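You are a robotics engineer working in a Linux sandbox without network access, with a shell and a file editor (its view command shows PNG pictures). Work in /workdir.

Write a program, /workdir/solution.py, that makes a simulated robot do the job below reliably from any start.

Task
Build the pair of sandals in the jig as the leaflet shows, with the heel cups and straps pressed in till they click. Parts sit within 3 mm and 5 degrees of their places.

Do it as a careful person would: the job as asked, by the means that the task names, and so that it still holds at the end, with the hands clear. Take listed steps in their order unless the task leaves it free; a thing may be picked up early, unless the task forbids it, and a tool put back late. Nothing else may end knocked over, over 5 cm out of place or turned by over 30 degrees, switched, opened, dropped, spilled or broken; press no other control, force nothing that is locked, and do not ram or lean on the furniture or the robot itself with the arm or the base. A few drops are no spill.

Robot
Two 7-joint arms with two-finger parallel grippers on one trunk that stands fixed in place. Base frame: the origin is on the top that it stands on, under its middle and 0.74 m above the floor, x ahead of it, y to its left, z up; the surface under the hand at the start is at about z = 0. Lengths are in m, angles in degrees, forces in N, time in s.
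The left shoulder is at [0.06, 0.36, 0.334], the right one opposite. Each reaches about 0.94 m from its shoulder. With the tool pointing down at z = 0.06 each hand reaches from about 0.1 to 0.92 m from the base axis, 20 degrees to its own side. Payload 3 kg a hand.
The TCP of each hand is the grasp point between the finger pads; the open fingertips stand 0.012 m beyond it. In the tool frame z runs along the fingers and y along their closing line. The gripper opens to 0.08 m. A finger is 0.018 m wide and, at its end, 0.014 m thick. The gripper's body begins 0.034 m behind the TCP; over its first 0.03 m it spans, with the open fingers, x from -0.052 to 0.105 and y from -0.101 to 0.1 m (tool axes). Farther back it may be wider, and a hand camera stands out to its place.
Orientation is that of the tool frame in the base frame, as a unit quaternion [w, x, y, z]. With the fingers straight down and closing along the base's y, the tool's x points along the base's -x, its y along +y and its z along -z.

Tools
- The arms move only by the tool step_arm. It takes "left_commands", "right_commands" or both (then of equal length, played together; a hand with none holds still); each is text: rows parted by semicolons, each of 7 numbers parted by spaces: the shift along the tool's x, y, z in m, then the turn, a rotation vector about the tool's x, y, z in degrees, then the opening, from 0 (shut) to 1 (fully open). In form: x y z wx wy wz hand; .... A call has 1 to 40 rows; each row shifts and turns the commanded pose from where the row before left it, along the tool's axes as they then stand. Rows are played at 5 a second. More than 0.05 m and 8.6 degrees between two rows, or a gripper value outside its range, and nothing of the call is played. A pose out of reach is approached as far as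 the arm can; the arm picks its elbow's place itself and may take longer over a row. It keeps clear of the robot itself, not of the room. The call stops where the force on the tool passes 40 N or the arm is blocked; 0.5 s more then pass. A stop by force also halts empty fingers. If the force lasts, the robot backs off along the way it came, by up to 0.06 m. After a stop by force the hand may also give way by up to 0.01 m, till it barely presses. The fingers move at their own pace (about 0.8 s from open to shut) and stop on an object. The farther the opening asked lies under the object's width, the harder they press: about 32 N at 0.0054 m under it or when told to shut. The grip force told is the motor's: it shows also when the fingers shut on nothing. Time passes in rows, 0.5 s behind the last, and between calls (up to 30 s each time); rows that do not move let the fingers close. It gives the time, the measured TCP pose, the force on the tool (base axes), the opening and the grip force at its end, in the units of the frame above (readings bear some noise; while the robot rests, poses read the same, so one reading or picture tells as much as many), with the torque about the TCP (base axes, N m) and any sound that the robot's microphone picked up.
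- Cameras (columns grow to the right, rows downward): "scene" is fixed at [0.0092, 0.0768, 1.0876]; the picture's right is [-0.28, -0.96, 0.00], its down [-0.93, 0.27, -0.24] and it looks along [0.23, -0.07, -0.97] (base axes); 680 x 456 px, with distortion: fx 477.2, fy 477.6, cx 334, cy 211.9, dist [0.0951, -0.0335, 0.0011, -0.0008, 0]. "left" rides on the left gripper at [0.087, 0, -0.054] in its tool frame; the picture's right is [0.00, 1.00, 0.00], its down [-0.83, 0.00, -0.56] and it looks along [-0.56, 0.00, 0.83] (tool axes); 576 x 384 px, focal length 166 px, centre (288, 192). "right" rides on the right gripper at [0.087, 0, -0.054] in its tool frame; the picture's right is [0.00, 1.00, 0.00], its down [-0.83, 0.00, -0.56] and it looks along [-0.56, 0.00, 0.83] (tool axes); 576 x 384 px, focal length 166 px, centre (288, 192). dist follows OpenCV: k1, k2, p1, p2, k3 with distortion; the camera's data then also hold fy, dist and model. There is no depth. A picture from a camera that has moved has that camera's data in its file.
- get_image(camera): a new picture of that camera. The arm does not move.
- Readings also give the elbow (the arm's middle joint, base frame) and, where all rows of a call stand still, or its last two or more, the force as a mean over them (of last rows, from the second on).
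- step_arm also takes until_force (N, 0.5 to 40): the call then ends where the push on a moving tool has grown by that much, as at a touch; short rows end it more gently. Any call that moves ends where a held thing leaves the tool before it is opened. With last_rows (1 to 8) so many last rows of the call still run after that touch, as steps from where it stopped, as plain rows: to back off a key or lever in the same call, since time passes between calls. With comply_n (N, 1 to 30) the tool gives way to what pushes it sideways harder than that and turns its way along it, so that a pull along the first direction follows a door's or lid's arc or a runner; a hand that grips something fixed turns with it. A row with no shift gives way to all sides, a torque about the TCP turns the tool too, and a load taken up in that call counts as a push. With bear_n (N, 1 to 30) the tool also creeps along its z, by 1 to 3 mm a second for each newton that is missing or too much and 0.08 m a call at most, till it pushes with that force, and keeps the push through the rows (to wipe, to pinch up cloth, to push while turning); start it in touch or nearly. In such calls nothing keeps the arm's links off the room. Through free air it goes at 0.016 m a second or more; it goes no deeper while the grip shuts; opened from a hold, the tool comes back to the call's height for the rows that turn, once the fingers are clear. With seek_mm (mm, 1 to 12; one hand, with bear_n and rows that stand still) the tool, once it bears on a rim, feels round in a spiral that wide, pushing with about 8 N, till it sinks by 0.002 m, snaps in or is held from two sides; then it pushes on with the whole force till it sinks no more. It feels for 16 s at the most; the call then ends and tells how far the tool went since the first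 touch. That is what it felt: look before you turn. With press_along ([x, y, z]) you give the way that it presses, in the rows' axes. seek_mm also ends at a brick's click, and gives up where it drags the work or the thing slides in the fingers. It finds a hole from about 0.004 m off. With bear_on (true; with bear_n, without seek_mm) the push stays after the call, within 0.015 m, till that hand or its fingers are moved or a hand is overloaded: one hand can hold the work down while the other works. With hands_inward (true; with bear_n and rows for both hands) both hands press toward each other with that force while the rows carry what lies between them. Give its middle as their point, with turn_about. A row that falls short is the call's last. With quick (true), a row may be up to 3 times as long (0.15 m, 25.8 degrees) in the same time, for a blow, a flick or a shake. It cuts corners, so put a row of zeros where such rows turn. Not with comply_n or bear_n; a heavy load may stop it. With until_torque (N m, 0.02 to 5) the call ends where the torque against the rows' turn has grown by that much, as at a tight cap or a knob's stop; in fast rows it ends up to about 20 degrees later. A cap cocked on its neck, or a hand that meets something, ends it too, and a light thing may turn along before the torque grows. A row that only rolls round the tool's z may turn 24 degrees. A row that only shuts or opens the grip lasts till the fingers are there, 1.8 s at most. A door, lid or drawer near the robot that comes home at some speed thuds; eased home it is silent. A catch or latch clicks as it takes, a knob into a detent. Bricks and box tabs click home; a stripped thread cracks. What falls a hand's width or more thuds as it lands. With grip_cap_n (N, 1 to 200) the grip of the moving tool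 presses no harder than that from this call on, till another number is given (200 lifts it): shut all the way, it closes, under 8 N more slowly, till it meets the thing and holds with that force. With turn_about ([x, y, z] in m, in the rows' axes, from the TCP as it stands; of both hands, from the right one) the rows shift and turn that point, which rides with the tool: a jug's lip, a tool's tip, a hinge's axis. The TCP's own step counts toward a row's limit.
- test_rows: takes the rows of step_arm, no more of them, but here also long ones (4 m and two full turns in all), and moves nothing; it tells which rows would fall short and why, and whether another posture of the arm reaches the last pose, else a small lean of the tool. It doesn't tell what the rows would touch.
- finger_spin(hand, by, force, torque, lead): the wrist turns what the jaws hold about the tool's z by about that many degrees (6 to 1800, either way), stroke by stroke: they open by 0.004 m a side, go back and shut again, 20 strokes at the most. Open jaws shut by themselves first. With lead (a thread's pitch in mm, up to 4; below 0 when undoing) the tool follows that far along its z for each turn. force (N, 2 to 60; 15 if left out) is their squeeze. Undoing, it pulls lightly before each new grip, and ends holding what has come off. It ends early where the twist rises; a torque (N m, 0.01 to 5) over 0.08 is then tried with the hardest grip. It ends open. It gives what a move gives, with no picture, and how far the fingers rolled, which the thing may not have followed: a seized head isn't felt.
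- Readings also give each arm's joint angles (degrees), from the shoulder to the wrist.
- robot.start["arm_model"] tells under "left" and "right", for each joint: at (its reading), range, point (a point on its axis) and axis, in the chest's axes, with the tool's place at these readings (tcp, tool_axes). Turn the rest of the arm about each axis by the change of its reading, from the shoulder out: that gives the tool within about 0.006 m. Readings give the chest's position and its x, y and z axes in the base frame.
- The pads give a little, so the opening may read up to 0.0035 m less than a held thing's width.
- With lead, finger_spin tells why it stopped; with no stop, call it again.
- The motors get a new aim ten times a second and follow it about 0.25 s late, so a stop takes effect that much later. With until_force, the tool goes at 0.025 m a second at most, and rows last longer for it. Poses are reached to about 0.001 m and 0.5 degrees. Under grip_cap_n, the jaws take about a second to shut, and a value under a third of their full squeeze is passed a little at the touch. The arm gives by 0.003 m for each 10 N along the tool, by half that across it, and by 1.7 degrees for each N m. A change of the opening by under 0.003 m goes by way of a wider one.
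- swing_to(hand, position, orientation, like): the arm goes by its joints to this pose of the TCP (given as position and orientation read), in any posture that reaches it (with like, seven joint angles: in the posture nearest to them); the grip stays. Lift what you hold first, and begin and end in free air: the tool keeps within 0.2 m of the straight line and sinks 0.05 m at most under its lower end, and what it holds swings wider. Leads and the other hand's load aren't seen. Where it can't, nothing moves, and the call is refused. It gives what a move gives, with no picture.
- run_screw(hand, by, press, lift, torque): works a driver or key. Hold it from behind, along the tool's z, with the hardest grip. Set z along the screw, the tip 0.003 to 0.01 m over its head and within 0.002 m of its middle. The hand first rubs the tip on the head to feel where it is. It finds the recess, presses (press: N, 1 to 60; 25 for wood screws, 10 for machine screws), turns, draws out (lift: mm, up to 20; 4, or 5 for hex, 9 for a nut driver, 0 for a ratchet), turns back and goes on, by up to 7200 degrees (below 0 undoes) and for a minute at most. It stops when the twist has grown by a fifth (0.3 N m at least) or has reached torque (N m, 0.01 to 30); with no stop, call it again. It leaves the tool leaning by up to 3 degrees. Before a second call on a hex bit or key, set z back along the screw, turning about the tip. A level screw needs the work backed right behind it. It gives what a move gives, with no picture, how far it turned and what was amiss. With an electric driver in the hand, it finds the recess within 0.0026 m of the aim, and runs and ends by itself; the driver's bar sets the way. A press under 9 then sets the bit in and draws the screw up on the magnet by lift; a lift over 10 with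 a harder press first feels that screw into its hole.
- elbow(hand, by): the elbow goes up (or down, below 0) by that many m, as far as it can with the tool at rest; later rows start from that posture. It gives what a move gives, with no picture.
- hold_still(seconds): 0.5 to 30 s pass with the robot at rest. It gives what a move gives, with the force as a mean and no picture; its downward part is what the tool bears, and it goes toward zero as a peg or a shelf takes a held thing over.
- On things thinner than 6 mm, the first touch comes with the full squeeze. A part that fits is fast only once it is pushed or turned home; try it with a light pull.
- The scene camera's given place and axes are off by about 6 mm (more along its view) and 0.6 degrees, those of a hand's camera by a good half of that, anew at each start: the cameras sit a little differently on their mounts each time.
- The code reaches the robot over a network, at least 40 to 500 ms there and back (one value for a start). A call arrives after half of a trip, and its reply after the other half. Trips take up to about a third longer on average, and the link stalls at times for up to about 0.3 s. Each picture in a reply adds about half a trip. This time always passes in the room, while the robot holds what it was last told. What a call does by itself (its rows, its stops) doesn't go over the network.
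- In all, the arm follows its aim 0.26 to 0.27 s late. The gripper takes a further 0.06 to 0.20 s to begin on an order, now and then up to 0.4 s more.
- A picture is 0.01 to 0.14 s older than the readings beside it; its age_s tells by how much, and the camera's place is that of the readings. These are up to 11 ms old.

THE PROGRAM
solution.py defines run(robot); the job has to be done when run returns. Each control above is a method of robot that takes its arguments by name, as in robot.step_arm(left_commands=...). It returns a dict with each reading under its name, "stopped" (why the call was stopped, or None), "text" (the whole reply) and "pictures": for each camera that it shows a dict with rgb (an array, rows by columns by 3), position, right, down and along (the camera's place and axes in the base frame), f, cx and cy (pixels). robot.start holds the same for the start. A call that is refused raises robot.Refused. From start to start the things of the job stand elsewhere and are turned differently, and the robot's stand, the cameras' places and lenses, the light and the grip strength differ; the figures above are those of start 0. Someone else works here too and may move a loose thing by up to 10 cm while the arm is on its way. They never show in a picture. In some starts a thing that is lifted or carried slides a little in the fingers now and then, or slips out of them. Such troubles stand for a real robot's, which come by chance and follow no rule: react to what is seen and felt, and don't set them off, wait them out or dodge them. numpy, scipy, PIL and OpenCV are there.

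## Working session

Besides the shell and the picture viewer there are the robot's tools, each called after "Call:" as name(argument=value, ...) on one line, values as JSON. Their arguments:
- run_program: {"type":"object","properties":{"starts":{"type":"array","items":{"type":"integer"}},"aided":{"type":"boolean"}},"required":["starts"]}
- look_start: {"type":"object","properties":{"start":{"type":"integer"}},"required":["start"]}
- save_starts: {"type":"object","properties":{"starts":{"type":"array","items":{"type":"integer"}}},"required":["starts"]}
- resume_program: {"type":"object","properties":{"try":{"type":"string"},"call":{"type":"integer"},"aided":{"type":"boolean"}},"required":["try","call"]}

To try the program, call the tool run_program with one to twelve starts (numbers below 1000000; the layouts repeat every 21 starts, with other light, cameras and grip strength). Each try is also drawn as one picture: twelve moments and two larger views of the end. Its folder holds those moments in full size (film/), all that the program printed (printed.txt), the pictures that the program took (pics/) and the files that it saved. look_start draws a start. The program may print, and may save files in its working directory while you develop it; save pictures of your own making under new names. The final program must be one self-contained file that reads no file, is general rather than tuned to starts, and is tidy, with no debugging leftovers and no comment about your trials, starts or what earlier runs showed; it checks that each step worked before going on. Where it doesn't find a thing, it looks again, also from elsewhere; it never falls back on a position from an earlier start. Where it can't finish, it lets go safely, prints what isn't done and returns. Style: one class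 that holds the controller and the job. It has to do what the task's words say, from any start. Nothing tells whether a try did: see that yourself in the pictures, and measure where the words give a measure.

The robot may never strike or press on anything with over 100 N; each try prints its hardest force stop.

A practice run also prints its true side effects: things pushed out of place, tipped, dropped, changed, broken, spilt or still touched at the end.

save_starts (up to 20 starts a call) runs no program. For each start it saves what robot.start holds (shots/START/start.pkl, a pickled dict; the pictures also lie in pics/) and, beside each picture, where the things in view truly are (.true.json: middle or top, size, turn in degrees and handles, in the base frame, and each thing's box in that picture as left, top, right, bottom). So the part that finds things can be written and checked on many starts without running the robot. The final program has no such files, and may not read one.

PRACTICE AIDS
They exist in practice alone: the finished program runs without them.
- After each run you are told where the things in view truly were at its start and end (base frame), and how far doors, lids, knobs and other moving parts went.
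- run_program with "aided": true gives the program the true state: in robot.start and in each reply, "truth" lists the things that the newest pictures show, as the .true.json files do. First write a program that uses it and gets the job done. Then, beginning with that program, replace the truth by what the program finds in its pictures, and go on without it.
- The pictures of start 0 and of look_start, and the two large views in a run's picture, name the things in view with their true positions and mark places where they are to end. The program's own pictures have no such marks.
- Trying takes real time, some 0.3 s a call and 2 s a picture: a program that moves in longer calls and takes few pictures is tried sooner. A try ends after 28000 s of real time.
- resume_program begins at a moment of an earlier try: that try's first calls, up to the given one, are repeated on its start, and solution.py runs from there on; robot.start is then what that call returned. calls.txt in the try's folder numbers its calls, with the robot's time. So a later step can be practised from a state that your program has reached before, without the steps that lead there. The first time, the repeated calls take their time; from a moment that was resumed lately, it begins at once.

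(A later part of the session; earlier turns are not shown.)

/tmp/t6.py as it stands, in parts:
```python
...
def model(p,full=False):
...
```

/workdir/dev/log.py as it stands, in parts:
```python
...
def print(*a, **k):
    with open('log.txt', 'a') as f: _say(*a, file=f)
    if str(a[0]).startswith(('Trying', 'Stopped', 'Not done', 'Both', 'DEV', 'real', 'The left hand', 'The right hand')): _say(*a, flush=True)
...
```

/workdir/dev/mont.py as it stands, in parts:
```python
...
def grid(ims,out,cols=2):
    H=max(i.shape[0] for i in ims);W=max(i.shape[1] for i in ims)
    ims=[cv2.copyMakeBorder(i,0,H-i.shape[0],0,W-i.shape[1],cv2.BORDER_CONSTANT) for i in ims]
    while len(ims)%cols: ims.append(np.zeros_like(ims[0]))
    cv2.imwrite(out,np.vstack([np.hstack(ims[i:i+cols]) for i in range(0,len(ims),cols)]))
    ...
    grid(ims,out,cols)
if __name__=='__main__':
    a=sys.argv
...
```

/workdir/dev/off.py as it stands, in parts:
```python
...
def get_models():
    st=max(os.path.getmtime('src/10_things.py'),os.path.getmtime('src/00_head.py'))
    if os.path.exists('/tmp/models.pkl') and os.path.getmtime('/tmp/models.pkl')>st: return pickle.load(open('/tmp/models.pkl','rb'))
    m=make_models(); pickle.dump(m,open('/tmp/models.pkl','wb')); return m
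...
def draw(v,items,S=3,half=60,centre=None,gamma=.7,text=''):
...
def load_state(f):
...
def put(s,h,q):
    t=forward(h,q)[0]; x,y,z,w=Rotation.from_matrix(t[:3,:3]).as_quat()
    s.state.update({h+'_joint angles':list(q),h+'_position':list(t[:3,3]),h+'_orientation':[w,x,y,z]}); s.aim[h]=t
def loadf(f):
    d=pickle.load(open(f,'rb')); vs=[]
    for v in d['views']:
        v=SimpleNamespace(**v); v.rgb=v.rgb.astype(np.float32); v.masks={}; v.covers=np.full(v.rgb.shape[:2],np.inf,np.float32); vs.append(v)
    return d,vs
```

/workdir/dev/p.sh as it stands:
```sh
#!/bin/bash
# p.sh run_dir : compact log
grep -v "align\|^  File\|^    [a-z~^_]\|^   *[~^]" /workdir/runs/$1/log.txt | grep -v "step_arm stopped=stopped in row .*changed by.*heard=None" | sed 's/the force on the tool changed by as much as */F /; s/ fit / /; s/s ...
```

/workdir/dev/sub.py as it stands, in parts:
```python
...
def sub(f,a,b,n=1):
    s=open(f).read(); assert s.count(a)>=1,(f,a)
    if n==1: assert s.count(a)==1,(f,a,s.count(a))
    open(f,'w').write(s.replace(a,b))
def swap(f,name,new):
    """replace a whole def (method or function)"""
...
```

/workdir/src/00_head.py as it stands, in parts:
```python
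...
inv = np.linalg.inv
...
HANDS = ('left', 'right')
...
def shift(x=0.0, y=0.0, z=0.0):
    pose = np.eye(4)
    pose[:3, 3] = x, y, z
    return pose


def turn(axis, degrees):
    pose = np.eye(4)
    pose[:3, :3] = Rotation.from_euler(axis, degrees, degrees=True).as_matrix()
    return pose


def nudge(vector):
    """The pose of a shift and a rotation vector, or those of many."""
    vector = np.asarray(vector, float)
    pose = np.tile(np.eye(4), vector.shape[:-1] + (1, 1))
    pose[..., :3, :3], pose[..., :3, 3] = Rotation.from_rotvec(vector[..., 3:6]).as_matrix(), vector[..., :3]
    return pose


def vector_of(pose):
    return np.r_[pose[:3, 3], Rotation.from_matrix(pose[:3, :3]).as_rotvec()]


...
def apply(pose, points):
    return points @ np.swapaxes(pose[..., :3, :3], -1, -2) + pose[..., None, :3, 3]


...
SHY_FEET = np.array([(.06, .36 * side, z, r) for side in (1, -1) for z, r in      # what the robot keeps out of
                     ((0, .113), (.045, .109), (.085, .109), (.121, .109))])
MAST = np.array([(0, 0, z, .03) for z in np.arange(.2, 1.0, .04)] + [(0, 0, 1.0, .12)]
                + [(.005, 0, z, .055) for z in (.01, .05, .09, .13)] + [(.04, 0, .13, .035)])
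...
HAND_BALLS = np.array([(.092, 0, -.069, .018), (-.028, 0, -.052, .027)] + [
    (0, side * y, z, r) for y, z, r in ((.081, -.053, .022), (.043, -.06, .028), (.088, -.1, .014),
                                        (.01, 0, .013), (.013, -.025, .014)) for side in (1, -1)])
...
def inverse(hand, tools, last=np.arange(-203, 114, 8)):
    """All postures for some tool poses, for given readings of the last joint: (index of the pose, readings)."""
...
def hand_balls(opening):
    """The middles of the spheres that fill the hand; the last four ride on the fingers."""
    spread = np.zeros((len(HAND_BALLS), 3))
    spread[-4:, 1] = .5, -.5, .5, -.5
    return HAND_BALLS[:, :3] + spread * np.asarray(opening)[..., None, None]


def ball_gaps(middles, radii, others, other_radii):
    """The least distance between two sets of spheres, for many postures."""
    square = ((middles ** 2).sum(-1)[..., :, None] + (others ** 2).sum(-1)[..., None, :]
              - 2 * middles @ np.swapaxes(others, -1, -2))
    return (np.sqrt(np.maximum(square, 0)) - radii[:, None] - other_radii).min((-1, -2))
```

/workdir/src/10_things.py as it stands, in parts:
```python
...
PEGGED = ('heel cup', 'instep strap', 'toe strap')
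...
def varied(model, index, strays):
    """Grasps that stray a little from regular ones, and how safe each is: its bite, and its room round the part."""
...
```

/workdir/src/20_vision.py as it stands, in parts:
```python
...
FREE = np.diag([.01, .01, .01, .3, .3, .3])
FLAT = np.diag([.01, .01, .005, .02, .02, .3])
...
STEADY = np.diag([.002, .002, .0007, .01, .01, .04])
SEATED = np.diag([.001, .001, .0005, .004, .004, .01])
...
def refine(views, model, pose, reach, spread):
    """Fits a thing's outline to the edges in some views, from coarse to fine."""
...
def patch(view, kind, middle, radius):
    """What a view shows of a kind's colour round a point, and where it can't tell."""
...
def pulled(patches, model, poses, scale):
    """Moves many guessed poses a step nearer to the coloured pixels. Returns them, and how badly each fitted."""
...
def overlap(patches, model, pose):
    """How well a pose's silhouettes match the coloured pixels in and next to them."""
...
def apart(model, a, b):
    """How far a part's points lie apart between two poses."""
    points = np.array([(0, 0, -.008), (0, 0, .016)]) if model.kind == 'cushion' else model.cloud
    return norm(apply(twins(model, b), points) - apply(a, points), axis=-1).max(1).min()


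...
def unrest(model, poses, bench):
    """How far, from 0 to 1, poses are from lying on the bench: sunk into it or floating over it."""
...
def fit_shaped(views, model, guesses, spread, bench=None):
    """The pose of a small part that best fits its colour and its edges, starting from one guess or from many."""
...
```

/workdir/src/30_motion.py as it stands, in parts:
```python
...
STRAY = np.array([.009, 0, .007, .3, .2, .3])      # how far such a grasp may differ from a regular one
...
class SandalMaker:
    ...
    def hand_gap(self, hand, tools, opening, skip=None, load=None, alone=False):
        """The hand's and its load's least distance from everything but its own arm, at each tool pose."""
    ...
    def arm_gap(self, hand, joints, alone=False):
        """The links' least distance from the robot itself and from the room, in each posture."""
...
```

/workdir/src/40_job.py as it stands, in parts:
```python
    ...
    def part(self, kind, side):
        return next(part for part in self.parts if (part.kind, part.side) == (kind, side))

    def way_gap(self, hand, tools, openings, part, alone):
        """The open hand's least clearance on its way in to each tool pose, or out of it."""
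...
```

View /tmp/a.png

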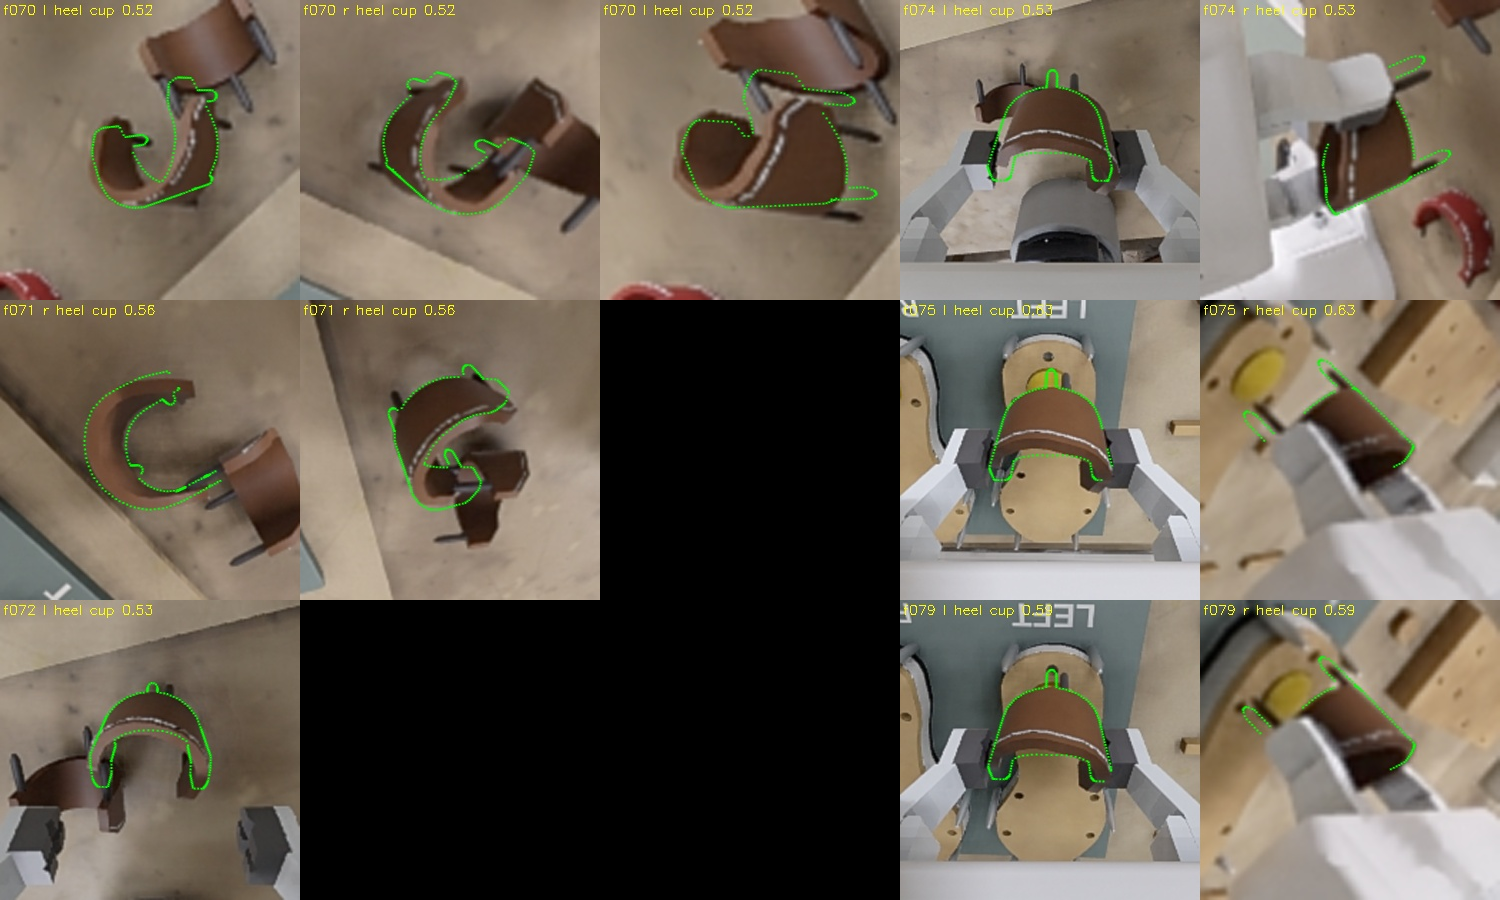

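```bash
cd /workdir; sed -n 1,385p src/20_vision.py
```

```text
# ---------------------------------------------------------------- pictures

def make_view(picture, blockers=(), hand=None):
    """A picture with its camera's pose as given, and the boxes (pose, corners) that may hide things in it."""
    given = frames(np.array(picture['position']), np.array(picture['down']), np.array(picture['along']))
    given[:3, :3] = Rotation.from_matrix(given[:3, :3]).as_matrix()
    return SimpleNamespace(
        covers=np.full(picture['rgb'].shape[:2], np.inf, np.float32),
        rgb=cv2.GaussianBlur(picture['rgb'].astype(np.float32), (0, 0), .5), given=given, pose=given, hand=hand,
        focal=picture['f'], centre=np.array([picture['cx'], picture['cy']]) - .5, blockers=list(blockers),
        fixed=list(blockers),
        bend=np.array(picture.get('dist', (0, 0)))[:2], size=np.array(picture['rgb'].shape[1::-1]), masks={})


def in_camera(view, points):
    return (points - view.pose[:3, 3]) @ view.pose[:3, :3]


def project(view, points):
    local = in_camera(view, points)
    flat = local[..., :2] / np.maximum(local[..., 2:], 1e-3)
    if view.bend.any():
        square = np.minimum((flat ** 2).sum(-1, keepdims=True), 1)
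        flat = flat * (1 + view.bend[0] * square + view.bend[1] * square ** 2)
    return view.centre + view.focal * flat


def hidden(view, points, margin=2):
    """Which points lie outside the picture or behind something known."""
    pixels = project(view, points)
    unseen = ((pixels < margin) | (pixels > view.size - 1 - margin)).any(-1)
    for pose, boxes in view.blockers:
        back = inv(pose)
        eye = apply(back, view.pose[None, :3, 3])[0]
        slow = np.float32(1 / (apply(back, points) - eye + 1e-9))[..., None, :]
        low, high = np.float32(boxes[:, 0] - eye) * slow, np.float32(boxes[:, 1] - eye) * slow
        enter, leave = np.minimum(low, high).max(-1), np.maximum(low, high).min(-1)
        unseen |= ((enter < leave) & (enter < 1) & (enter > 0)).any(-1)
    return unseen


def sample(image, pixels, smooth=cv2.INTER_LINEAR):
    count = pixels.size // 2
    padded = np.zeros((count // 256 + 1, 256, 2), np.float32)
    padded.reshape(-1, 2)[:count] = pixels.reshape(-1, 2)
    values = cv2.remap(image, padded, None, smooth, borderMode=cv2.BORDER_REPLICATE)
    return values.reshape((-1,) + image.shape[2:])[:count].reshape(pixels.shape[:-1] + image.shape[2:])


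def silhouette(view, pose, solids, scale=1):
    """The pixels that swept solids cover."""
    mask = np.zeros(view.size[::-1] * scale, np.uint8)
    for solid in solids:
        points = apply(pose, solid)
        if in_camera(view, points)[..., 2].min() > .01:
            corners = np.round(((project(view, points) + .5) * scale - .5) * 8).astype(np.int32)
            for pair in np.concatenate([corners[:-1], corners[1:]], 1):
                cv2.fillConvexPoly(mask, cv2.convexHull(pair), 1, shift=3)
    return mask


def covers(view, parts):
    """For each pixel, the distance beyond which these parts hide what lies there."""
    depth = np.full(view.size[::-1], np.inf, np.float32)
    for part in parts:
        mask = cv2.dilate(silhouette(view, part.pose, part.model.solids + part.model.posts), np.ones((5, 5))) > 0
        depth[mask] = np.minimum(depth[mask], in_camera(view, apply(part.pose, part.model.middle[None]))[0, 2])
    return depth


def unseen(view, points):
    return hidden(view, points) | (in_camera(view, points)[..., 2]
                                   > sample(view.covers, project(view, points), cv2.INTER_NEAREST))


# ---------------------------------------------------------------- fitting outlines

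# How far a fit may be expected to shift and turn a pose.
FREE = np.diag([.01, .01, .01, .3, .3, .3])
FLAT = np.diag([.01, .01, .005, .02, .02, .3])
LEVEL = np.diag([.01, .01, .001, .001, .001, .1])
SLIDING = np.diag([.004, .004, .0003, .0005, .0005, .03])
STEADY = np.diag([.002, .002, .0007, .01, .01, .04])
SEATED = np.diag([.001, .001, .0005, .004, .004, .01])
HELD = np.diag([.003, .001, .003, .02, .1, .03])      # in the tool's axes


def outline(view, model, pose):
    """The model's points that show on its outline: their indices, places, pixels and outward normals."""
    facing = (model.faces * (apply(inv(pose), view.pose[None, :3, 3]) - model.points)[:, None]).sum(-1)
    index = np.flatnonzero(facing[:, 0] * facing[:, 1] < 0)
    points = apply(pose, model.points[index])
    pixels = project(view, points)
    way, outward = (project(view, points + 1e-4 * step @ pose[:3, :3].T) - pixels
                    for step in (model.tangents[index], model.faces[index].sum(1)))
    normals = unit(way)[:, ::-1] * (1, -1)
    normals *= np.sign((normals * outward).sum(1, keepdims=True))
    shown = ~unseen(view, points)
    if model.solids:
        beside = pixels[:, None] + normals[:, None] * np.array([[.6], [1.5], [2.5]])
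        mask = silhouette(view, pose, model.solids + model.posts, 3)
        shown &= ~sample(mask, beside * 3 + 1, cv2.INTER_NEAREST).any(1)
    lengths = np.minimum(norm(way, axis=1) * model.spacing / 1e-4, 2)
    return index[shown], points[shown], pixels[shown], normals[shown], lengths[shown]


def edge_terms(view, model, pose, reach):
    """How far (pixels) the picture's edges lie from a model's outline, looking so many metres to each side."""
    index, points, pixels, normals, lengths = outline(view, model, pose)
    local = in_camera(view, points)
    reaches = np.clip(reach * view.focal / local[:, 2], 1.5, 14)
    offsets = np.linspace(-1, 1, 29) * reaches[:, None]
    inner, outer = (sample(view.rgb, pixels[:, None] + (offsets + side)[..., None] * normals[:, None], cv2.INTER_CUBIC)
                    for side in (-.6, .6))
    fall = inner - outer
    tinted = np.maximum((fall * model.tints[index, None]).sum(-1), 0)
    strength = tinted if reach > .002 else np.sqrt(np.minimum(tinted * 4, norm(fall, axis=-1)) * norm(fall, axis=-1))
    rows = np.arange(len(index))
    peak = np.clip((strength * np.exp(-.5 * (offsets / reaches[:, None]) ** 2)).argmax(1), 1, 27)
    for _ in range(3):
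        peak = np.clip(peak + np.argmax([strength[rows, peak + i] for i in (-1, 0, 1)], 0) - 1, 1, 27)
    before, best, after = (strength[rows, peak + i] for i in (-1, 0, 1))
    between = np.clip(.5 * (before - after) / np.minimum(before - 2 * best + after, -1e-6), -1, 1)
    clarity = np.clip(best / (2 + .03 * inner[rows, peak].mean(1)) - .5, 0, 1) * (best >= np.maximum(before, after))
    slopes = np.c_[normals, -(normals * local[:, :2]).sum(1) / local[:, 2]] * view.focal / local[:, 2:]
    turned = slopes @ view.pose[:3, :3].T
    return SimpleNamespace(
        offsets=offsets[rows, peak] + between * reaches / 14, weights=clarity * lengths, lengths=lengths,
        scales=reaches / 4, on_peg=model.on_peg[index], by_camera=-np.c_[slopes, np.cross(local, slopes)],
        by_pose=np.c_[turned, np.cross(points - pose[:3, 3], turned)])


def robust_step(slopes, terms, spread, strayed):
    """The step that best explains the offsets, and its covariance; the unknowns are expected within a spread."""
    step, prior = np.zeros(len(spread)), inv(spread @ spread.T)
    for loosened in (2, 1.4, 1, 1):
        weights = terms.weights / (1 + ((terms.offsets - slopes @ step) / terms.scales / loosened) ** 2) ** 2
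        weighted = slopes.T * weights / terms.scales ** 2 / 8
        covariance = inv(weighted @ slopes + prior)
        step = covariance @ (weighted @ terms.offsets - prior @ strayed)
    return step, covariance


def spread_about(frame, spread, pose):
    """A spread that is given along and about a frame's axes, as shifts and turns of a pose."""
    axes = frame[:3, :3]
    return np.block([[axes, np.cross(axes.T, pose[:3, 3] - frame[:3, 3]).T], [0 * axes, axes]]) @ spread


def moved(poses, steps):
    """Poses shifted, and turned about their own origins, in the room's axes."""
    poses = poses.copy()
    poses[..., :3, :3] = Rotation.from_rotvec(steps[..., 3:6]).as_matrix() @ poses[..., :3, :3]
    poses[..., :3, 3] += steps[..., :3]
    return poses


def agreement(terms):
    """The share of an outline that lies on clear edges."""
    return (terms.weights * np.exp(-(terms.offsets / terms.scales / 2.2) ** 2)).sum() / (terms.lengths.sum() + 5)


def refine(views, model, pose, reach, spread):
    """Fits a thing's outline to the edges in some views, from coarse to fine."""
    strayed = np.zeros(6)
    for near in np.repeat(np.geomspace(reach, .001, 2 + int(reach / .002)), 2):
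        terms = joined([edge_terms(view, model, pose, near) for view in views])
        step, covariance = robust_step(terms.by_pose, terms, spread, strayed)
        pose, strayed = moved(pose, step), strayed + step
    levers = apply(pose, model.cloud) - pose[:3, 3]
    carry = np.concatenate([np.broadcast_to(np.eye(3), (len(levers), 3, 3)), np.cross(levers[:, None], np.eye(3))], 2)
    doubt = math.sqrt(np.einsum('nij,jk,nik->n', carry, covariance, carry).max())
    return SimpleNamespace(pose=pose, score=agreement(terms), doubt=doubt, terms=terms)


def calibrate(views, model, jig, mounts):
    """Fits the jig's pose and the way the cameras sit on the hands to views of the jig."""
    spread = np.diag([.02, .02, .002, .001, .001, .1] + 2 * [.003, .003, .005, .006, .006, .006])
    strayed = np.r_[0, 0, vector_of(jig)[2:5], 0, np.concatenate([vector_of(mounts[hand]) for hand in HANDS])]
    for reach in np.repeat(np.geomspace(.009, .001, 6), 2):
        terms = [edge_terms(view, model, jig, reach) for view in views]
        slopes = np.vstack([np.hstack([term.by_pose] + [term.by_camera * (view.hand == hand) for hand in HANDS])
                            for view, term in zip(views, terms)])
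        step, _ = robust_step(slopes, joined(terms), spread, strayed)
        jig, strayed = moved(jig, step), strayed + step
        mounts = {hand: mounts[hand] @ nudge(part) for hand, part in zip(HANDS, step[6:].reshape(2, 6))}
        for view in views:
            view.pose = view.given @ mounts[view.hand]
    return jig, mounts, [agreement(term) for term in terms]


# ---------------------------------------------------------------- searching

def colour_mask(view, kind):
    """The pixels that have a kind's colour, as against the wood in the same picture."""
    def near(mask, reach, least=1):
        mask = cv2.morphologyEx(np.uint8(mask), cv2.MORPH_OPEN, np.ones((least, least)))
        return cv2.dilate(mask, np.ones((2 * reach + 1, 2 * reach + 1))) > 0

    if not view.masks:
        red, green, blue = np.moveaxis(np.log(cv2.GaussianBlur(view.rgb, (0, 0), .6) + 6), -1, 0)
        wooden = red - blue >= min(.2, np.percentile(red - blue, 90))
        redness, yellowness, light = (shade - np.median(shade[wooden])
                                      for shade in (red + .55 * blue - 1.55 * green, green - blue, green))
        scarlet = near(redness > .58, 3, 2)
        bluish = (blue - red > .17) & (blue - green > .09) & (green - red > .03)
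        lit = bluish & (np.exp(blue) - np.exp(red) > 12)
        navy = lit | bluish & (blue - red > .27) & (blue - green > .16) & near(lit, 20, 2)
        found = {'outsole': (light < -.7) & (red - blue < .25),
                 'midsole': (light > -.2) & (red - blue < .25) & (red - green > -.07),
                 'footbed': (light > -.7) & (red - blue > .4) & (yellowness < .6),
                 'cushion': (yellowness > .6) & (light > -1.2) & (redness < 0),
                 'heel cup': (redness > .1) & ~scarlet & (red - blue > .25),
                 'instep strap': (redness > .38) & scarlet,
                 'toe strap': navy | near(navy, 3, 2) & (light < -.6) & (red - blue < .15)}
        for name, mask in found.items():
            view.masks[name] = cv2.medianBlur(cv2.morphologyEx(np.uint8(mask), cv2.MORPH_CLOSE, np.ones((3, 3))), 3) > 0
    return view.masks[kind]


def at_depth(view, pixels, depth):
    """The points behind pixels of a hand's camera."""
    rays = np.concatenate([(pixels - view.centre) / view.focal, np.ones(pixels.shape[:-1] + (1,))], -1)
    return rays * np.asarray(depth)[..., None] @ view.pose[:3, :3].T + view.pose[:3, 3]


def patch(view, kind, middle, radius):
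    """What a view shows of a kind's colour round a point, and where it can't tell."""
    grid = np.stack(np.meshgrid(*map(np.arange, view.size)), -1)
    depth, sight = in_camera(view, middle)[2], middle - view.pose[:3, 3]
    points = at_depth(view, grid[::2, ::2] + .5, depth - .004)
    inside = unit(points - view.pose[:3, 3]) @ unit(sight) > math.cos(math.atan2(radius, norm(sight)))
    blind = hidden(SimpleNamespace(**vars(view) | {'blockers': []}), points)
    blind[inside] = unseen(view, points[inside])
    inside, blind = (np.repeat(np.repeat(coarse, 2, 0), 2, 1) for coarse in (inside, blind))
    mask = colour_mask(view, kind) & inside & ~np.isfinite(view.covers)
    nearest = ndimage.distance_transform_edt(~(mask | blind), return_distances=False, return_indices=True)
    spots = grid[mask]
    return SimpleNamespace(view=view, mask=mask, blind=blind & ~mask, scale=depth / view.focal,
                           spots=np.float32(spots[np.random.default_rng(0).permutation(len(spots))[:48]]),
                           pull=np.float32(np.stack(nearest[::-1], -1) - grid))


def pulled(patches, model, poses, scale):
    """Moves many guessed poses a step nearer to the coloured pixels. Returns them, and how badly each fitted."""
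    middles = poses @ shift(*model.middle)
    points = np.float32(apply(poses, model.body))
    levers = points - np.float32(middles[:, None, :3, 3])
    matrix, vector, misfit = np.diag([.03] * 3 + [2e-5] * 3), 0, 0
    for area in patches:
        pixels = np.float32(project(area.view, points))
        misses = sample(area.pull, pixels, cv2.INTER_NEAREST) * area.scale
        pairs = [(levers, misses, 1 / points.shape[1])]
        if len(area.spots):
            nearest = ((pixels ** 2).sum(-1)[..., None] - 2 * pixels @ area.spots.T).argmin(1)[..., None]
            misses = (area.spots - np.take_along_axis(pixels, nearest, 1)) * area.scale
            misses *= np.maximum(1 - .002 / (norm(misses, axis=-1, keepdims=True) + 1e-9), 0)
            pairs.append((np.take_along_axis(levers, nearest, 1), misses, .6 / len(area.spots)))
        sight = unit(in_camera(area.view, middles[:, :3, 3].mean(0)))
        axes = (np.eye(3)[:2] - np.outer(sight[:2] / sight[2], (0, 0, 1))) @ area.view.pose[:3, :3].T
        for lever, miss, share in pairs:
            square = (miss ** 2).sum(-1) / scale ** 2
            misfit += share * (square / (1 + square)).sum(1)
            weights = share * np.where(square > 1e-3, 1 / (1 + square) ** 1.5, .1)
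            for axis, part in zip(np.float32(axes), np.moveaxis(miss, -1, 0)):
                slopes = np.concatenate([np.broadcast_to(axis, lever.shape), np.cross(lever, axis)], -1)
                weighted = np.swapaxes(slopes * weights[..., None], 1, 2)
                matrix, vector = matrix + weighted @ slopes, vector + weighted @ part[..., None]
    return moved(middles, np.linalg.solve(matrix, vector)[..., 0]) @ shift(*-model.middle), misfit


def overlap(patches, model, pose):
    """How well a pose's silhouettes match the coloured pixels in and next to them."""
    both = either = 0
    for area in patches:
        shape = silhouette(area.view, pose, model.solids)
        near = cv2.dilate(shape, np.ones((1 + 2 * round(.008 / area.scale),) * 2)) > 0
        shape = (shape > 0) & ~area.blind
        both += (shape & area.mask).sum() * area.scale ** 2
        either += (shape | area.mask & near).sum() * area.scale ** 2
    return both / (either + 5e-5)


def twins(model, pose):
    """The poses in which a part looks the same."""
    return np.array([pose @ turn('z', yaw) for yaw in range(0, 360, SYMMETRY.get(model.kind, 360))])


def apart(model, a, b):
    """How far a part's points lie apart between two poses."""
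    points = np.array([(0, 0, -.008), (0, 0, .016)]) if model.kind == 'cushion' else model.cloud
    return norm(apply(twins(model, b), points) - apply(a, points), axis=-1).max(1).min()


def nearest(views, point):
    """The views that show a point best: from near by and from above."""
    sharpness = [(view.pose[2, 3] - point[2]) / norm(view.pose[:3, 3] - point) ** 3 * ~hidden(view, point[None], 12)[0]
                 for view in views]
    return [views[i] for i in np.argsort(sharpness)[:-4:-1] if sharpness[i] > max(2, .15 * max(sharpness))]


def unrest(model, poses, bench):
    """How far, from 0 to 1, poses are from lying on the bench: sunk into it or floating over it."""
    if bench is None:
        return 0
    gaps = room_distance(apply(inv(bench) @ poses, np.vstack([model.body, model.tips])))
    sunk = np.maximum(-gaps[..., :len(model.body)].min(-1), -apply(inv(bench) @ poses, model.cloud)[..., 2].min(-1))
    return np.clip((np.maximum(sunk, gaps.min(-1)) - .002) / .008, 0, 1)


def fit_sole(views, model, pose, spread, reaches=(.007, .003)):
    """The pose of a sole that best fits its edges and its colour."""
    fits = [refine(views, model, pose, reach, spread) for reach in reaches]
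    for fit in fits:
        points = apply(fit.pose, model.inside)
        coloured = np.concatenate([sample(np.uint8(colour_mask(view, model.kind)), project(view, points),
                                          cv2.INTER_NEAREST)[~unseen(view, points)] for view in views])
        fit.score *= min(1, .3 + coloured.sum() / (len(coloured) + 1))
    return max(fits, key=lambda fit: fit.score)


def fit_leaning_sole(views, model, pose, about):
    """The same for a sole that may lean any way about a point."""
    for lean in (14, 7):
        leans = [turn('x', lean * a) @ turn('y', lean * b) for a, b in ((0, 0), (1, 0), (-1, 0), (0, 1), (0, -1))]
        fit = max((fit_sole(views, model, pose @ shift(*about) @ leaning @ shift(*-about), FREE, [.001 * lean])
                   for leaning in leans), key=lambda fit: fit.score)
        pose = fit.pose
    return fit


def fit_shaped(views, model, guesses, spread, bench=None):
    """The pose of a small part that best fits its colour and its edges, starting from one guess or from many."""
    patches = [patch(view, model.kind, apply(guesses, model.middle[None]).mean((0, 1)), .07) for view in views]
    over = shift(*model.middle) @ turn('x', 180) @ shift(*-model.middle)
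    if len(guesses) > 1:
        for scale, rounds, keep in ((.012, 3, 130), (.007, 5, 30), (.004, 9, 60)):
            guesses = np.concatenate([guesses, guesses @ over]) if len(guesses) <= 30 else guesses
            for _ in range(rounds):
                guesses, misfit = pulled(patches, model, guesses, scale)
            guesses = guesses[np.argsort(misfit + .08 * unrest(model, guesses, bench))[:keep]]
    distinct = []
    for pose in guesses:
        pose = pose @ over if model.kind == 'cushion' and pose[2, 2] < 0 else pose
        if len(distinct) < 7 and all(apart(model, pose, other) > .018 for other in distinct):
            distinct.append(pose)
    fits = [refine(views, model, pose, .005, spread) for pose in distinct]
    if model.kind == 'cushion' and spread is FREE:
        level = shift(*(distinct[0] @ shift(*model.middle))[:3, 3] - model.middle)
        fits.append(refine(views, model, level, .005, FLAT))
    for fit in fits:
        fit.score = (fit.score + overlap(patches, model, fit.pose)) / 2
    best = max(fits, key=lambda fit: fit.score - .1 * unrest(model, fit.pose, bench) + .04 * (fit.pose[2, 2] > .999))
    return fit_shaped(views, model, best.pose[None], spread) if len(guesses) > 1 else best


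def any_way_up(model, middle):
    """Poses of a part turned every way about a point."""
    poses = np.tile(shift(*middle), (60 if model.kind == 'cushion' else 600, 1, 1))
    poses[:, :3, :3] = Rotation.random(len(poses), random_state=1).as_matrix()
    return poses @ shift(*-model.middle)


def coloured_spots(views, kind, bench):
    """Places on the bench where the views show a patch of a kind's colour, the surest first."""
    spots = []
    for view in views:
        mask = colour_mask(view, kind) & np.isinf(view.covers)
        _, _, stats, middles = cv2.connectedComponentsWithStats(np.uint8(mask))
        rays = at_depth(view, middles[1:], 1) - view.pose[:3, 3]
        depths = (view.pose[2, 3] - .033) / np.maximum(-rays[:, 2], 1e-3)
        areas = stats[1:, cv2.CC_STAT_AREA] * (depths / view.focal) ** 2
        points = view.pose[:3, 3] + rays * depths[:, None]
        spots += list(points[(areas > 1e-4) & (areas < 6e-3) & (stats[1:, cv2.CC_STAT_AREA] > 15) & (points[:, 0] > 0)
                             & (room_distance(apply(inv(bench), points)) > -.01)])
    spots = np.reshape(spots, (-1, 3))
    alike = norm(spots[:, None] - spots, axis=-1) < .03
    looks = sum(~unseen(view, spots) for view in views)
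    order = np.argsort(-np.minimum(alike.sum(1), looks + 1) / (looks + 1.5))
    return thinned((alike @ spots / alike.sum(1, keepdims=True))[order], .025)


def search_flat(views, model, frame, extent, yaws):
```

```bash
cd /workdir; export OMP_NUM_THREADS=1 OPENBLAS_NUM_THREADS=1; cat dev/sub.py; python3 - <<'E'
exec(open('dev/sub.py').read())
swap(V,'fit_shaped','''def fit_shaped(views, model, guesses, spread, bench=None):
    """The pose of a small part that best fits its colour and its edges, starting from one guess or from many."""
    patches = [patch(view, model.kind, apply(guesses, model.middle[None]).mean((0, 1)), .07) for view in views]
    over = shift(*model.middle) @ turn('x', 180) @ shift(*-model.middle)
    if len(guesses) > 1:
        for scale, rounds, keep in ((.012, 3, 130), (.007, 5, 30), (.004, 9, 60)):
            guesses = np.concatenate([guesses, guesses @ over]) if len(guesses) <= 30 else guesses
            for _ in range(rounds):
                guesses, misfit = pulled(patches, model, guesses, scale)
            guesses = guesses[np.argsort(misfit + .08 * unrest(model, guesses, bench))[:keep]]
    distinct = []
    for pose in guesses:
        pose = pose @ over if model.kind == 'cushion' and pose[2, 2] < 0 else pose
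        if len(distinct) < 7 and all(apart(model, pose, other) > .018 for other in distinct):
            distinct.append(pose)
    fits = [refine(views, model, pose, .005, spread) for pose in distinct]
    if model.kind == 'cushion' and spread is FREE:
        level = shift(*(distinct[0] @ shift(*model.middle))[:3, 3] - model.middle)
        fits.append(refine(views, model, level, .005, FLAT))
    for fit in fits:
        fit.score = (fit.score + overlap(patches, model, fit.pose)) / 2
    best = max(fits, key=lambda fit: fit.score - .1 * unrest(model, fit.pose, bench) + .04 * (fit.pose[2, 2] > .999))
    return fit_shaped(views, model, best.pose[None], spread) if len(guesses) > 1 else best


def improved(views, model, fit):
    """A clearly better fit than a middling one, where turning the part some way leads to one."""
    for _ in range(3):
        if fit.score > .72 or model.kind not in PEGGED:
            break
        patches = [patch(view, model.kind, apply(fit.pose, model.middle[None])[0], .07) for view in views]
        trials = [refine(views, model, fit.pose @ shift(*model.middle) @ turn(axis, angle) @ shift(*-model.middle),
                         .005, FREE) for axis, angle in zip('xxyyzzzz', (14, -14, 14, -14, 14, -14, 28, -28))]
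        for trial in trials:
            trial.score = (trial.score + overlap(patches, model, trial.pose)) / 2
        best = max(trials, key=lambda trial: trial.score)
        if best.score < fit.score + .05:
            break
        fit = best
    return fit
''')
E
cat > /tmp/v1.py <<'E'
exec(open('dev/off.py').read())
M=get_models(); rows=[]
for i in (70,71,72,73,74,77,79):
    d,vs=loadf('runs/032_start9/f%03d.pkl'%i); m=M[d['kind'],d['side']]
    f=fit_shaped(vs,m,d['to'][None],FREE); t=time.time(); g=improved(vs,m,f)
    print(i,len(vs),'%.2f -> %.2f'%(f.score,g.score),np.round(vector_of(inv(d['jig'])@g.pose)*[1e3,1e3,1e3,57.3,57.3,57.3],1),'%.1fs'%(time.time()-t))
    rows+= [cv2.resize(draw(v,[(m,g.pose)],half=60,text='%d %.2f'%(i,g.score)),(240,240)) for v in vs]
cv2.imwrite('/tmp/a.png',grid(rows,5))
E
python3 /tmp/v1.py
```

```text
import re
T='/workdir/src/10_things.py';V='/workdir/src/20_vision.py';M='/workdir/src/30_motion.py';J='/workdir/src/40_job.py';H='/workdir/src/00_head.py';L='/workdir/dev/log.py'
def sub(f,a,b,n=1):
    s=open(f).read(); assert s.count(a)>=1,(f,a)
    if n==1: assert s.count(a)==1,(f,a,s.count(a))
    open(f,'w').write(s.replace(a,b))
def swap(f,name,new):
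    """replace a whole def (method or function)"""
    s=open(f).read(); m=re.search(r'^( *)def %s\('%name,s,re.M); assert m,name
    ind=m.group(1); e=re.search(r'\n\n+(?=%s\S|\Z)'%(' {0,%d}'%len(ind)),s[m.start():])
    # skip blank lines inside the body
    pos=m.start(); 
    for e in re.finditer(r'\n\n+(?= {0,%d}\S)|\n*\Z'%len(ind),s[pos:]): break
    open(f,'w').write(s[:pos]+new.strip('\n')+s[pos+e.start():])
70 3 0.52 -> 0.78 [-193.9   16.5   18.4   -1.4    0.   147.2] 5.1s
71 2 0.55 -> 0.77 [-194.3   16.6   18.1    0.8   -0.8  146.7] 3.3s
72 1 0.50 -> 0.57 [-196.5   16.8   12.4   13.3   -1.   147.4] 3.6s
73 1 0.53 -> 0.75 [-194.3   13.5   81.3    0.2   -0.8  148.6] 2.0s
74 2 0.80 -> 0.80 [-194.6   13.6   80.9    0.2   -0.7  148.5] 0.0s
77 2 0.67 -> 0.81 [-66.9  52.5  62.7   3.   -2.  -15.6] 3.4s
79 2 0.66 -> 0.79 [-67.7  52.1  62.3   2.8   0.3 -13.9] 3.4sTraceback (most recent call last):
  File "/tmp/v1.py", line 8, in <module>
    cv2.imwrite('/tmp/a.png',grid(rows,5))
                             ~~~~^^^^^^^^
  File "/workdir/dev/mont.py", line 10, in grid
    cv2.imwrite(out,np.vstack([np.hstack(ims[i:i+cols]) for i in range(0,len(ims),cols)]))
    ~~~~~~~~~~~^^^^^^^^^^^^^^^^^^^^^^^^^^^^^^^^^^^^^^^^^^^^^^^^^^^^^^^^^^^^^^^^^^^^^^^^^^^
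cv2.error: OpenCV(4.12.0) :-1: error: (-5:Bad argument) in function 'imwrite'
> Overload resolution failed:
>  - Expected 'filename' to be a str or path-like object
>  - Expected 'filename' to be a str or path-like object
```

View /tmp/a.png

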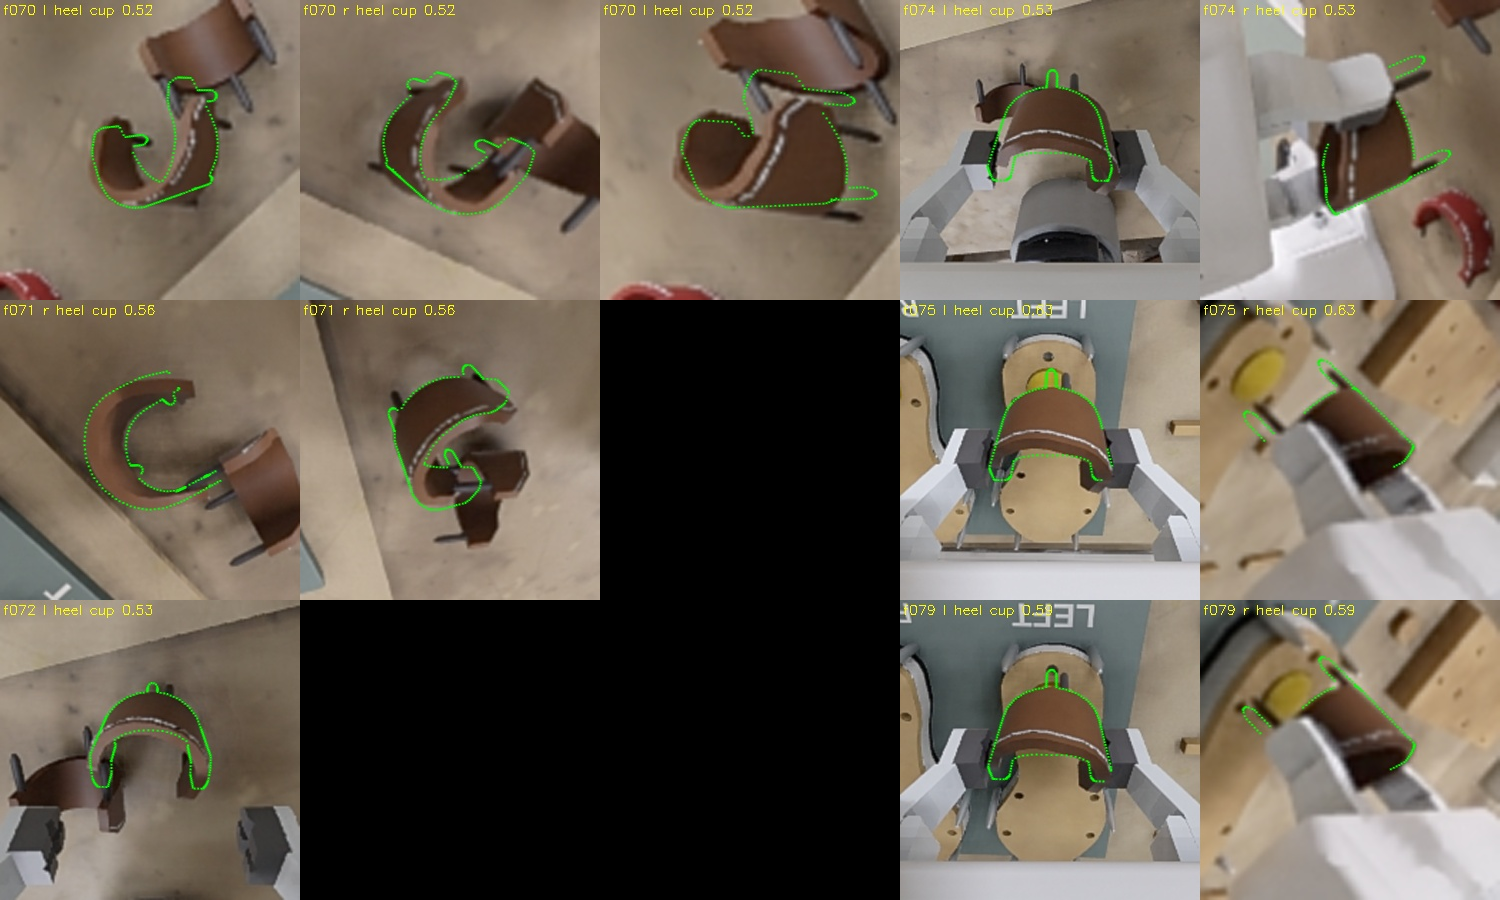

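```bash
cd /workdir; export OMP_NUM_THREADS=1 OPENBLAS_NUM_THREADS=1; cat dev/mont.py | head -12; python3 - <<'E'
exec(open('dev/sub.py').read())
sub(V,'''    return fit_shaped(views, model, best.pose[None], spread) if len(guesses) > 1 else best
''','''    if len(guesses) > 1:
        return fit_shaped(views, model, best.pose[None], spread)
    return best if spread is SEATED or spread is STEADY or len(views) < 2 else improved(views, model, best)
''')
sub(V,"if fit.score > .72 or model.kind not in PEGGED:","if not .35 < fit.score < .72 or model.kind not in PEGGED:")
sub(V,"best.score < fit.score + .05","best.score < fit.score + .06")
E
dev/p.sh 032_start2 200 | awk '/==== .*toe strap/{p=1} p' | head -8 | cut -c1-170; dev/p.sh 032_start2 200 | grep "toe strap" | head -3;  dev/p.sh 032_start12 200 | grep -A1 "Trying\|refused" | cut -c1-150; ls runs/032_start2/pics | tail -12
```

```text
import sys,pickle,cv2,numpy as np
def load(f):
    if f.endswith('.pkl'):
        d=pickle.load(open(f,'rb')); return (d['pic'] if 'pic' in d else d['view'])['rgb'][...,::-1].copy()
    return cv2.imread(f)
def grid(ims,out,cols=2):
    H=max(i.shape[0] for i in ims);W=max(i.shape[1] for i in ims)
    ims=[cv2.copyMakeBorder(i,0,H-i.shape[0],0,W-i.shape[1],cv2.BORDER_CONSTANT) for i in ims]
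    while len(ims)%cols: ims.append(np.zeros_like(ims[0]))
    cv2.imwrite(out,np.vstack([np.hstack(ims[i:i+cols]) for i in range(0,len(ims),cols)]))
def mont(fs,out,cols=2,scale=1.0,crop=None):
    ims=[]
==== left toe strap from call 477
 792 c485 f106 left toe strap 0.7802 doubt 0.3734 moved 2.407 [-194.3 388.4 10. 1.6 90.1 -1.2]
Trying again: there is no room to grip a toe strap.
 make_room:1556 <- complete:1790
 814 c489 f107 left toe strap 0.6915 doubt 0.5058 moved 1.042 [-194.8 388.5 9.5 1.2 89.8 -1.4]
Trying again: there is no room to grip a toe strap.
 make_room:1556 <- complete:1790
 837 c494 f108 left toe strap 0.7315 doubt 0.606 moved 1.101 [-194.4 388.3 9.8 1. 88.6 -1.3]
 85 c47 f011 left toe strap 0.754 doubt 0.7555 moved 432.1 [-195.6 388.4 8.8 2.3 90.9 -2.3]
 85 c47 f012 right toe strap 0.2788 doubt 1.18 moved 456.5 [-181.5 -388.6 36.3 116.2 86.4 65. ]
 85 c47 f013 right toe strap 0.768 doubt 0.6604 moved 474 [-182.5 -402.1 11.8 103.3 -18.5 134.8]
Trying again: the outsole slipped out of the right hand.
 check_hold:1161 <- glide:1147 <- pick:1542 <- complete:1789
--
Trying again: the outsole slipped out of the right hand.
 check_hold:1161 <- swing:1065 <- <genexpr>:1121 <- travel:1121 <- place:1646
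--
Trying again: the left arm found no way to its goal.
 travel:1127 <- pick:1517 <- complete:1789
--
Trying again: the left arm found no way to its goal.
 travel:1127 <- pick:1517 <- complete:1789
--
Trying again: the left arm found no way to its goal.
 travel:1127 <- pick:1517 <- complete:1789
--
Trying again: the right arm found no way to its goal.
 travel:1127 <- pick:1517 <- complete:1789
--
Trying again: the toe strap could not be handed over.
 offer:1598 <- complete:1779
573_left.json
573_left.png
576_left.json
576_left.png
578_left.json
578_left.png
581_left.json
581_left.png
583_left.json
583_left.png
585_left.json
585_left.png
```

```bash
cd /workdir; export OMP_NUM_THREADS=1 OPENBLAS_NUM_THREADS=1; python3 - <<'E'
import sys; sys.path.insert(0,'dev')
from mont import *
import glob
fs=sorted(glob.glob('runs/032_start2/pics/*left.png'))[-4:]
grid([cv2.imread(f) for f in fs],'/tmp/a.png',2)
E
grep -n "TRUE\|true\|toe" runs/032_start2/*.txt | head; ls runs/032_start2 | grep -v "^f[0-9]\|state"
```

```text
runs/032_start2/log.txt:14:   85 c47 f011 fit left toe strap 0.754 doubt 0.7555 moved 432.1 [-195.6  388.4    8.8    2.3   90.9   -2.3]
runs/032_start2/log.txt:15:   85 c47 f012 fit right toe strap 0.2788 doubt 1.18 moved 456.5 [-181.5 -388.6   36.3  116.2   86.4   65. ]
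runs/032_start2/log.txt:16:   85 c47 f013 fit right toe strap 0.768 doubt 0.6604 moved 474 [-182.5 -402.1   11.8  103.3  -18.5  134.8]
runs/032_start2/log.txt:267:==== left toe strap from call 477
runs/032_start2/log.txt:268:  792 c485 f106 fit left toe strap 0.7802 doubt 0.3734 moved 2.407 [-194.3  388.4   10.     1.6   90.1   -1.2]
runs/032_start2/log.txt:269:Trying again: there is no room to grip a toe strap.
runs/032_start2/log.txt:271:  814 c489 f107 fit left toe strap 0.6915 doubt 0.5058 moved 1.042 [-194.8  388.5    9.5    1.2   89.8   -1.4]
runs/032_start2/log.txt:272:Trying again: there is no room to grip a toe strap.
runs/032_start2/log.txt:274:  837 c494 f108 fit left toe strap 0.7315 doubt 0.606 moved 1.101 [-194.4  388.3    9.8    1.    88.6   -1.3]
runs/032_start2/log.txt:275:Trying again: there is no room to grip a toe strap.
calls.txt
film
film.png
log.txt
pics
printed.txt
solution.py
```

View /tmp/a.png

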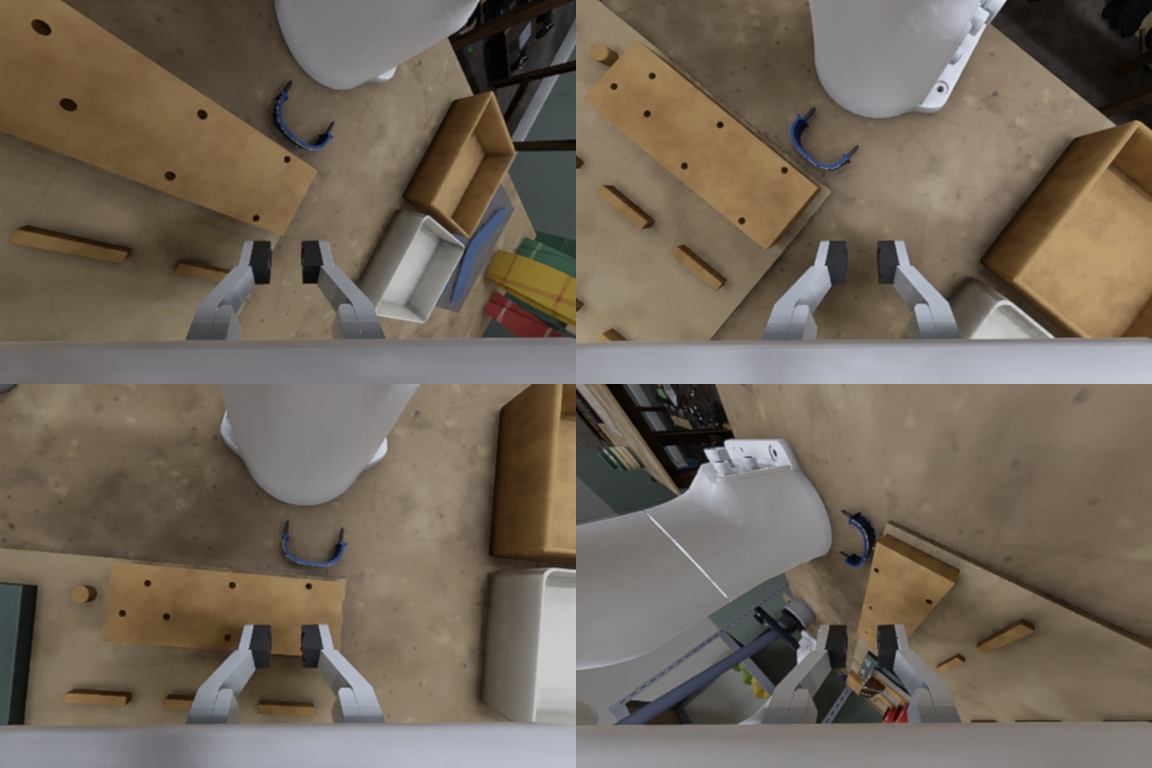

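```bash
cd /workdir; export OMP_NUM_THREADS=1 OPENBLAS_NUM_THREADS=1; cat > /tmp/t1.py <<'E'
exec(open('dev/off.py').read())
def tight_dbg(self, hand, part, gens=14):
    index = np.flatnonzero((part.pose @ part.model.grasps.tools)[:, 2, 2] < -.2)
    strays = np.zeros((len(index), 6))
    for spread in .5 * .85 ** np.arange(gens):
        grasps, own = varied(part.model, index, strays)
        tools = part.pose @ grasps.tools
        env=self.hand_gap(hand, tools, grasps.openings, part, alone=True)
        room = np.minimum(own, env)
        best = np.argsort(-room)[:250]
        reached, joints = inverse(hand, tools[best])
        arm = np.full(len(best), -.2)
        np.maximum.at(arm, reached, self.arm_gap(hand, joints, True) if len(joints) else [])
        way=self.way_gap(hand, tools[best], grasps.openings[best], part, True)
        room = np.min([room[best], way, (arm - .005) / 3], 0)
        order = best[np.argsort(grasps.costs[best] * 1e-5 - np.minimum(room, .004))]
        kept = order[np.tril(index[order, None] == index[order], -1).sum(1) < 3][:50]
        k=np.argmax(room); i=best[k]; t=tools[i]
        shy=ball_gaps(apply(t, hand_balls(grasps.openings[i])), HAND_BALLS[:, 3], np.vstack([SHY_FEET,MAST])[:, :3], np.vstack([SHY_FEET,MAST])[:, 3])
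        txt='%s room %.1f own %.1f env %.1f shy %.1f way %.1f arm %.1f w %.1f'%(hand,room[k]*1e3,own[i]*1e3,env[i]*1e3,shy*1e3,way[k]*1e3,arm[k]*1e3,grasps.widths[i]*1e3)+' z %s x %s p %s'%(t[:3,2],t[:3,0],t[:3,3]*1e3)
        index, strays = np.tile(index[kept], 10), np.tile(strays[kept], (10, 1))
        strays[len(kept):] += self.rng.normal(0, spread * STRAY, strays[len(kept):].shape)
        strays = np.clip(strays, -STRAY, STRAY)
    print(txt)
if __name__=='__main__':
  if sys.argv[1]=='2':
    s=load_state('runs/032_start2/state_477.pkl'); p=s.part('toe strap','left'); p.pose=s.jig@nudge(np.array([-194.3,388.4,10,1.6,90.1,-1.2])/[1e3,1e3,1e3,57.3,57.3,57.3])
  else:
    s=load_state('runs/032_start9/state_305.pkl'); p=s.part('heel cup','left'); p.known=True; p.pose=s.jig@nudge(np.array([-284.1,116.8,20.2,-58.9,-78,-68.5])/[1e3,1e3,1e3,57.3,57.3,57.3])
  print(p.pose)
  for h in HANDS: put(s,h,s.rests[h])
  for h in HANDS: tight_dbg(s,h,p)
E
python3 /tmp/t1.py 2 > /tmp/o2 & python3 /tmp/t1.py 9; wait; cat /tmp/o2
```

```text
[[-0.13  0.98 -0.14  0.08]
 [-0.02  0.14  0.99  0.06]
 [ 0.99  0.13  0.    0.02]
 [ 0.    0.    0.    1.  ]]
left room 4.8 own 4.8 env 4.9 shy 17.3 way 4.9 arm 40.8 w 6.2 z [ 0.09 -0.18 -0.98] x [ 0.02  0.98 -0.18] p [100.03  83.13  33.45]
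right room 4.8 own 4.8 env 4.8 shy 6.5 way 4.8 arm 20.6 w 49.2 z [-0.11 -0.44 -0.89] x [ 0.07 -0.9   0.44] p [80.78 75.76 25.22]
[[-0.    0.03  1.    0.17]
 [ 0.01  1.   -0.03  0.38]
 [-1.    0.01 -0.    0.01]
 [ 0.    0.    0.    1.  ]]
left room -1.2 own 2.1 env -1.2 shy -1.2 way -1.2 arm 24.8 w 8.2 z [-0.28 -0.21 -0.94] x [ 0.94 -0.25 -0.23] p [189.09 408.05  24.03]
right room -1.4 own -0.6 env -1.4 shy 0.3 way -1.4 arm 28.2 w 10.3 z [-0.41  0.17 -0.89] x [ 0.85 -0.28 -0.45] p [192.12 402.25  23.86]
```

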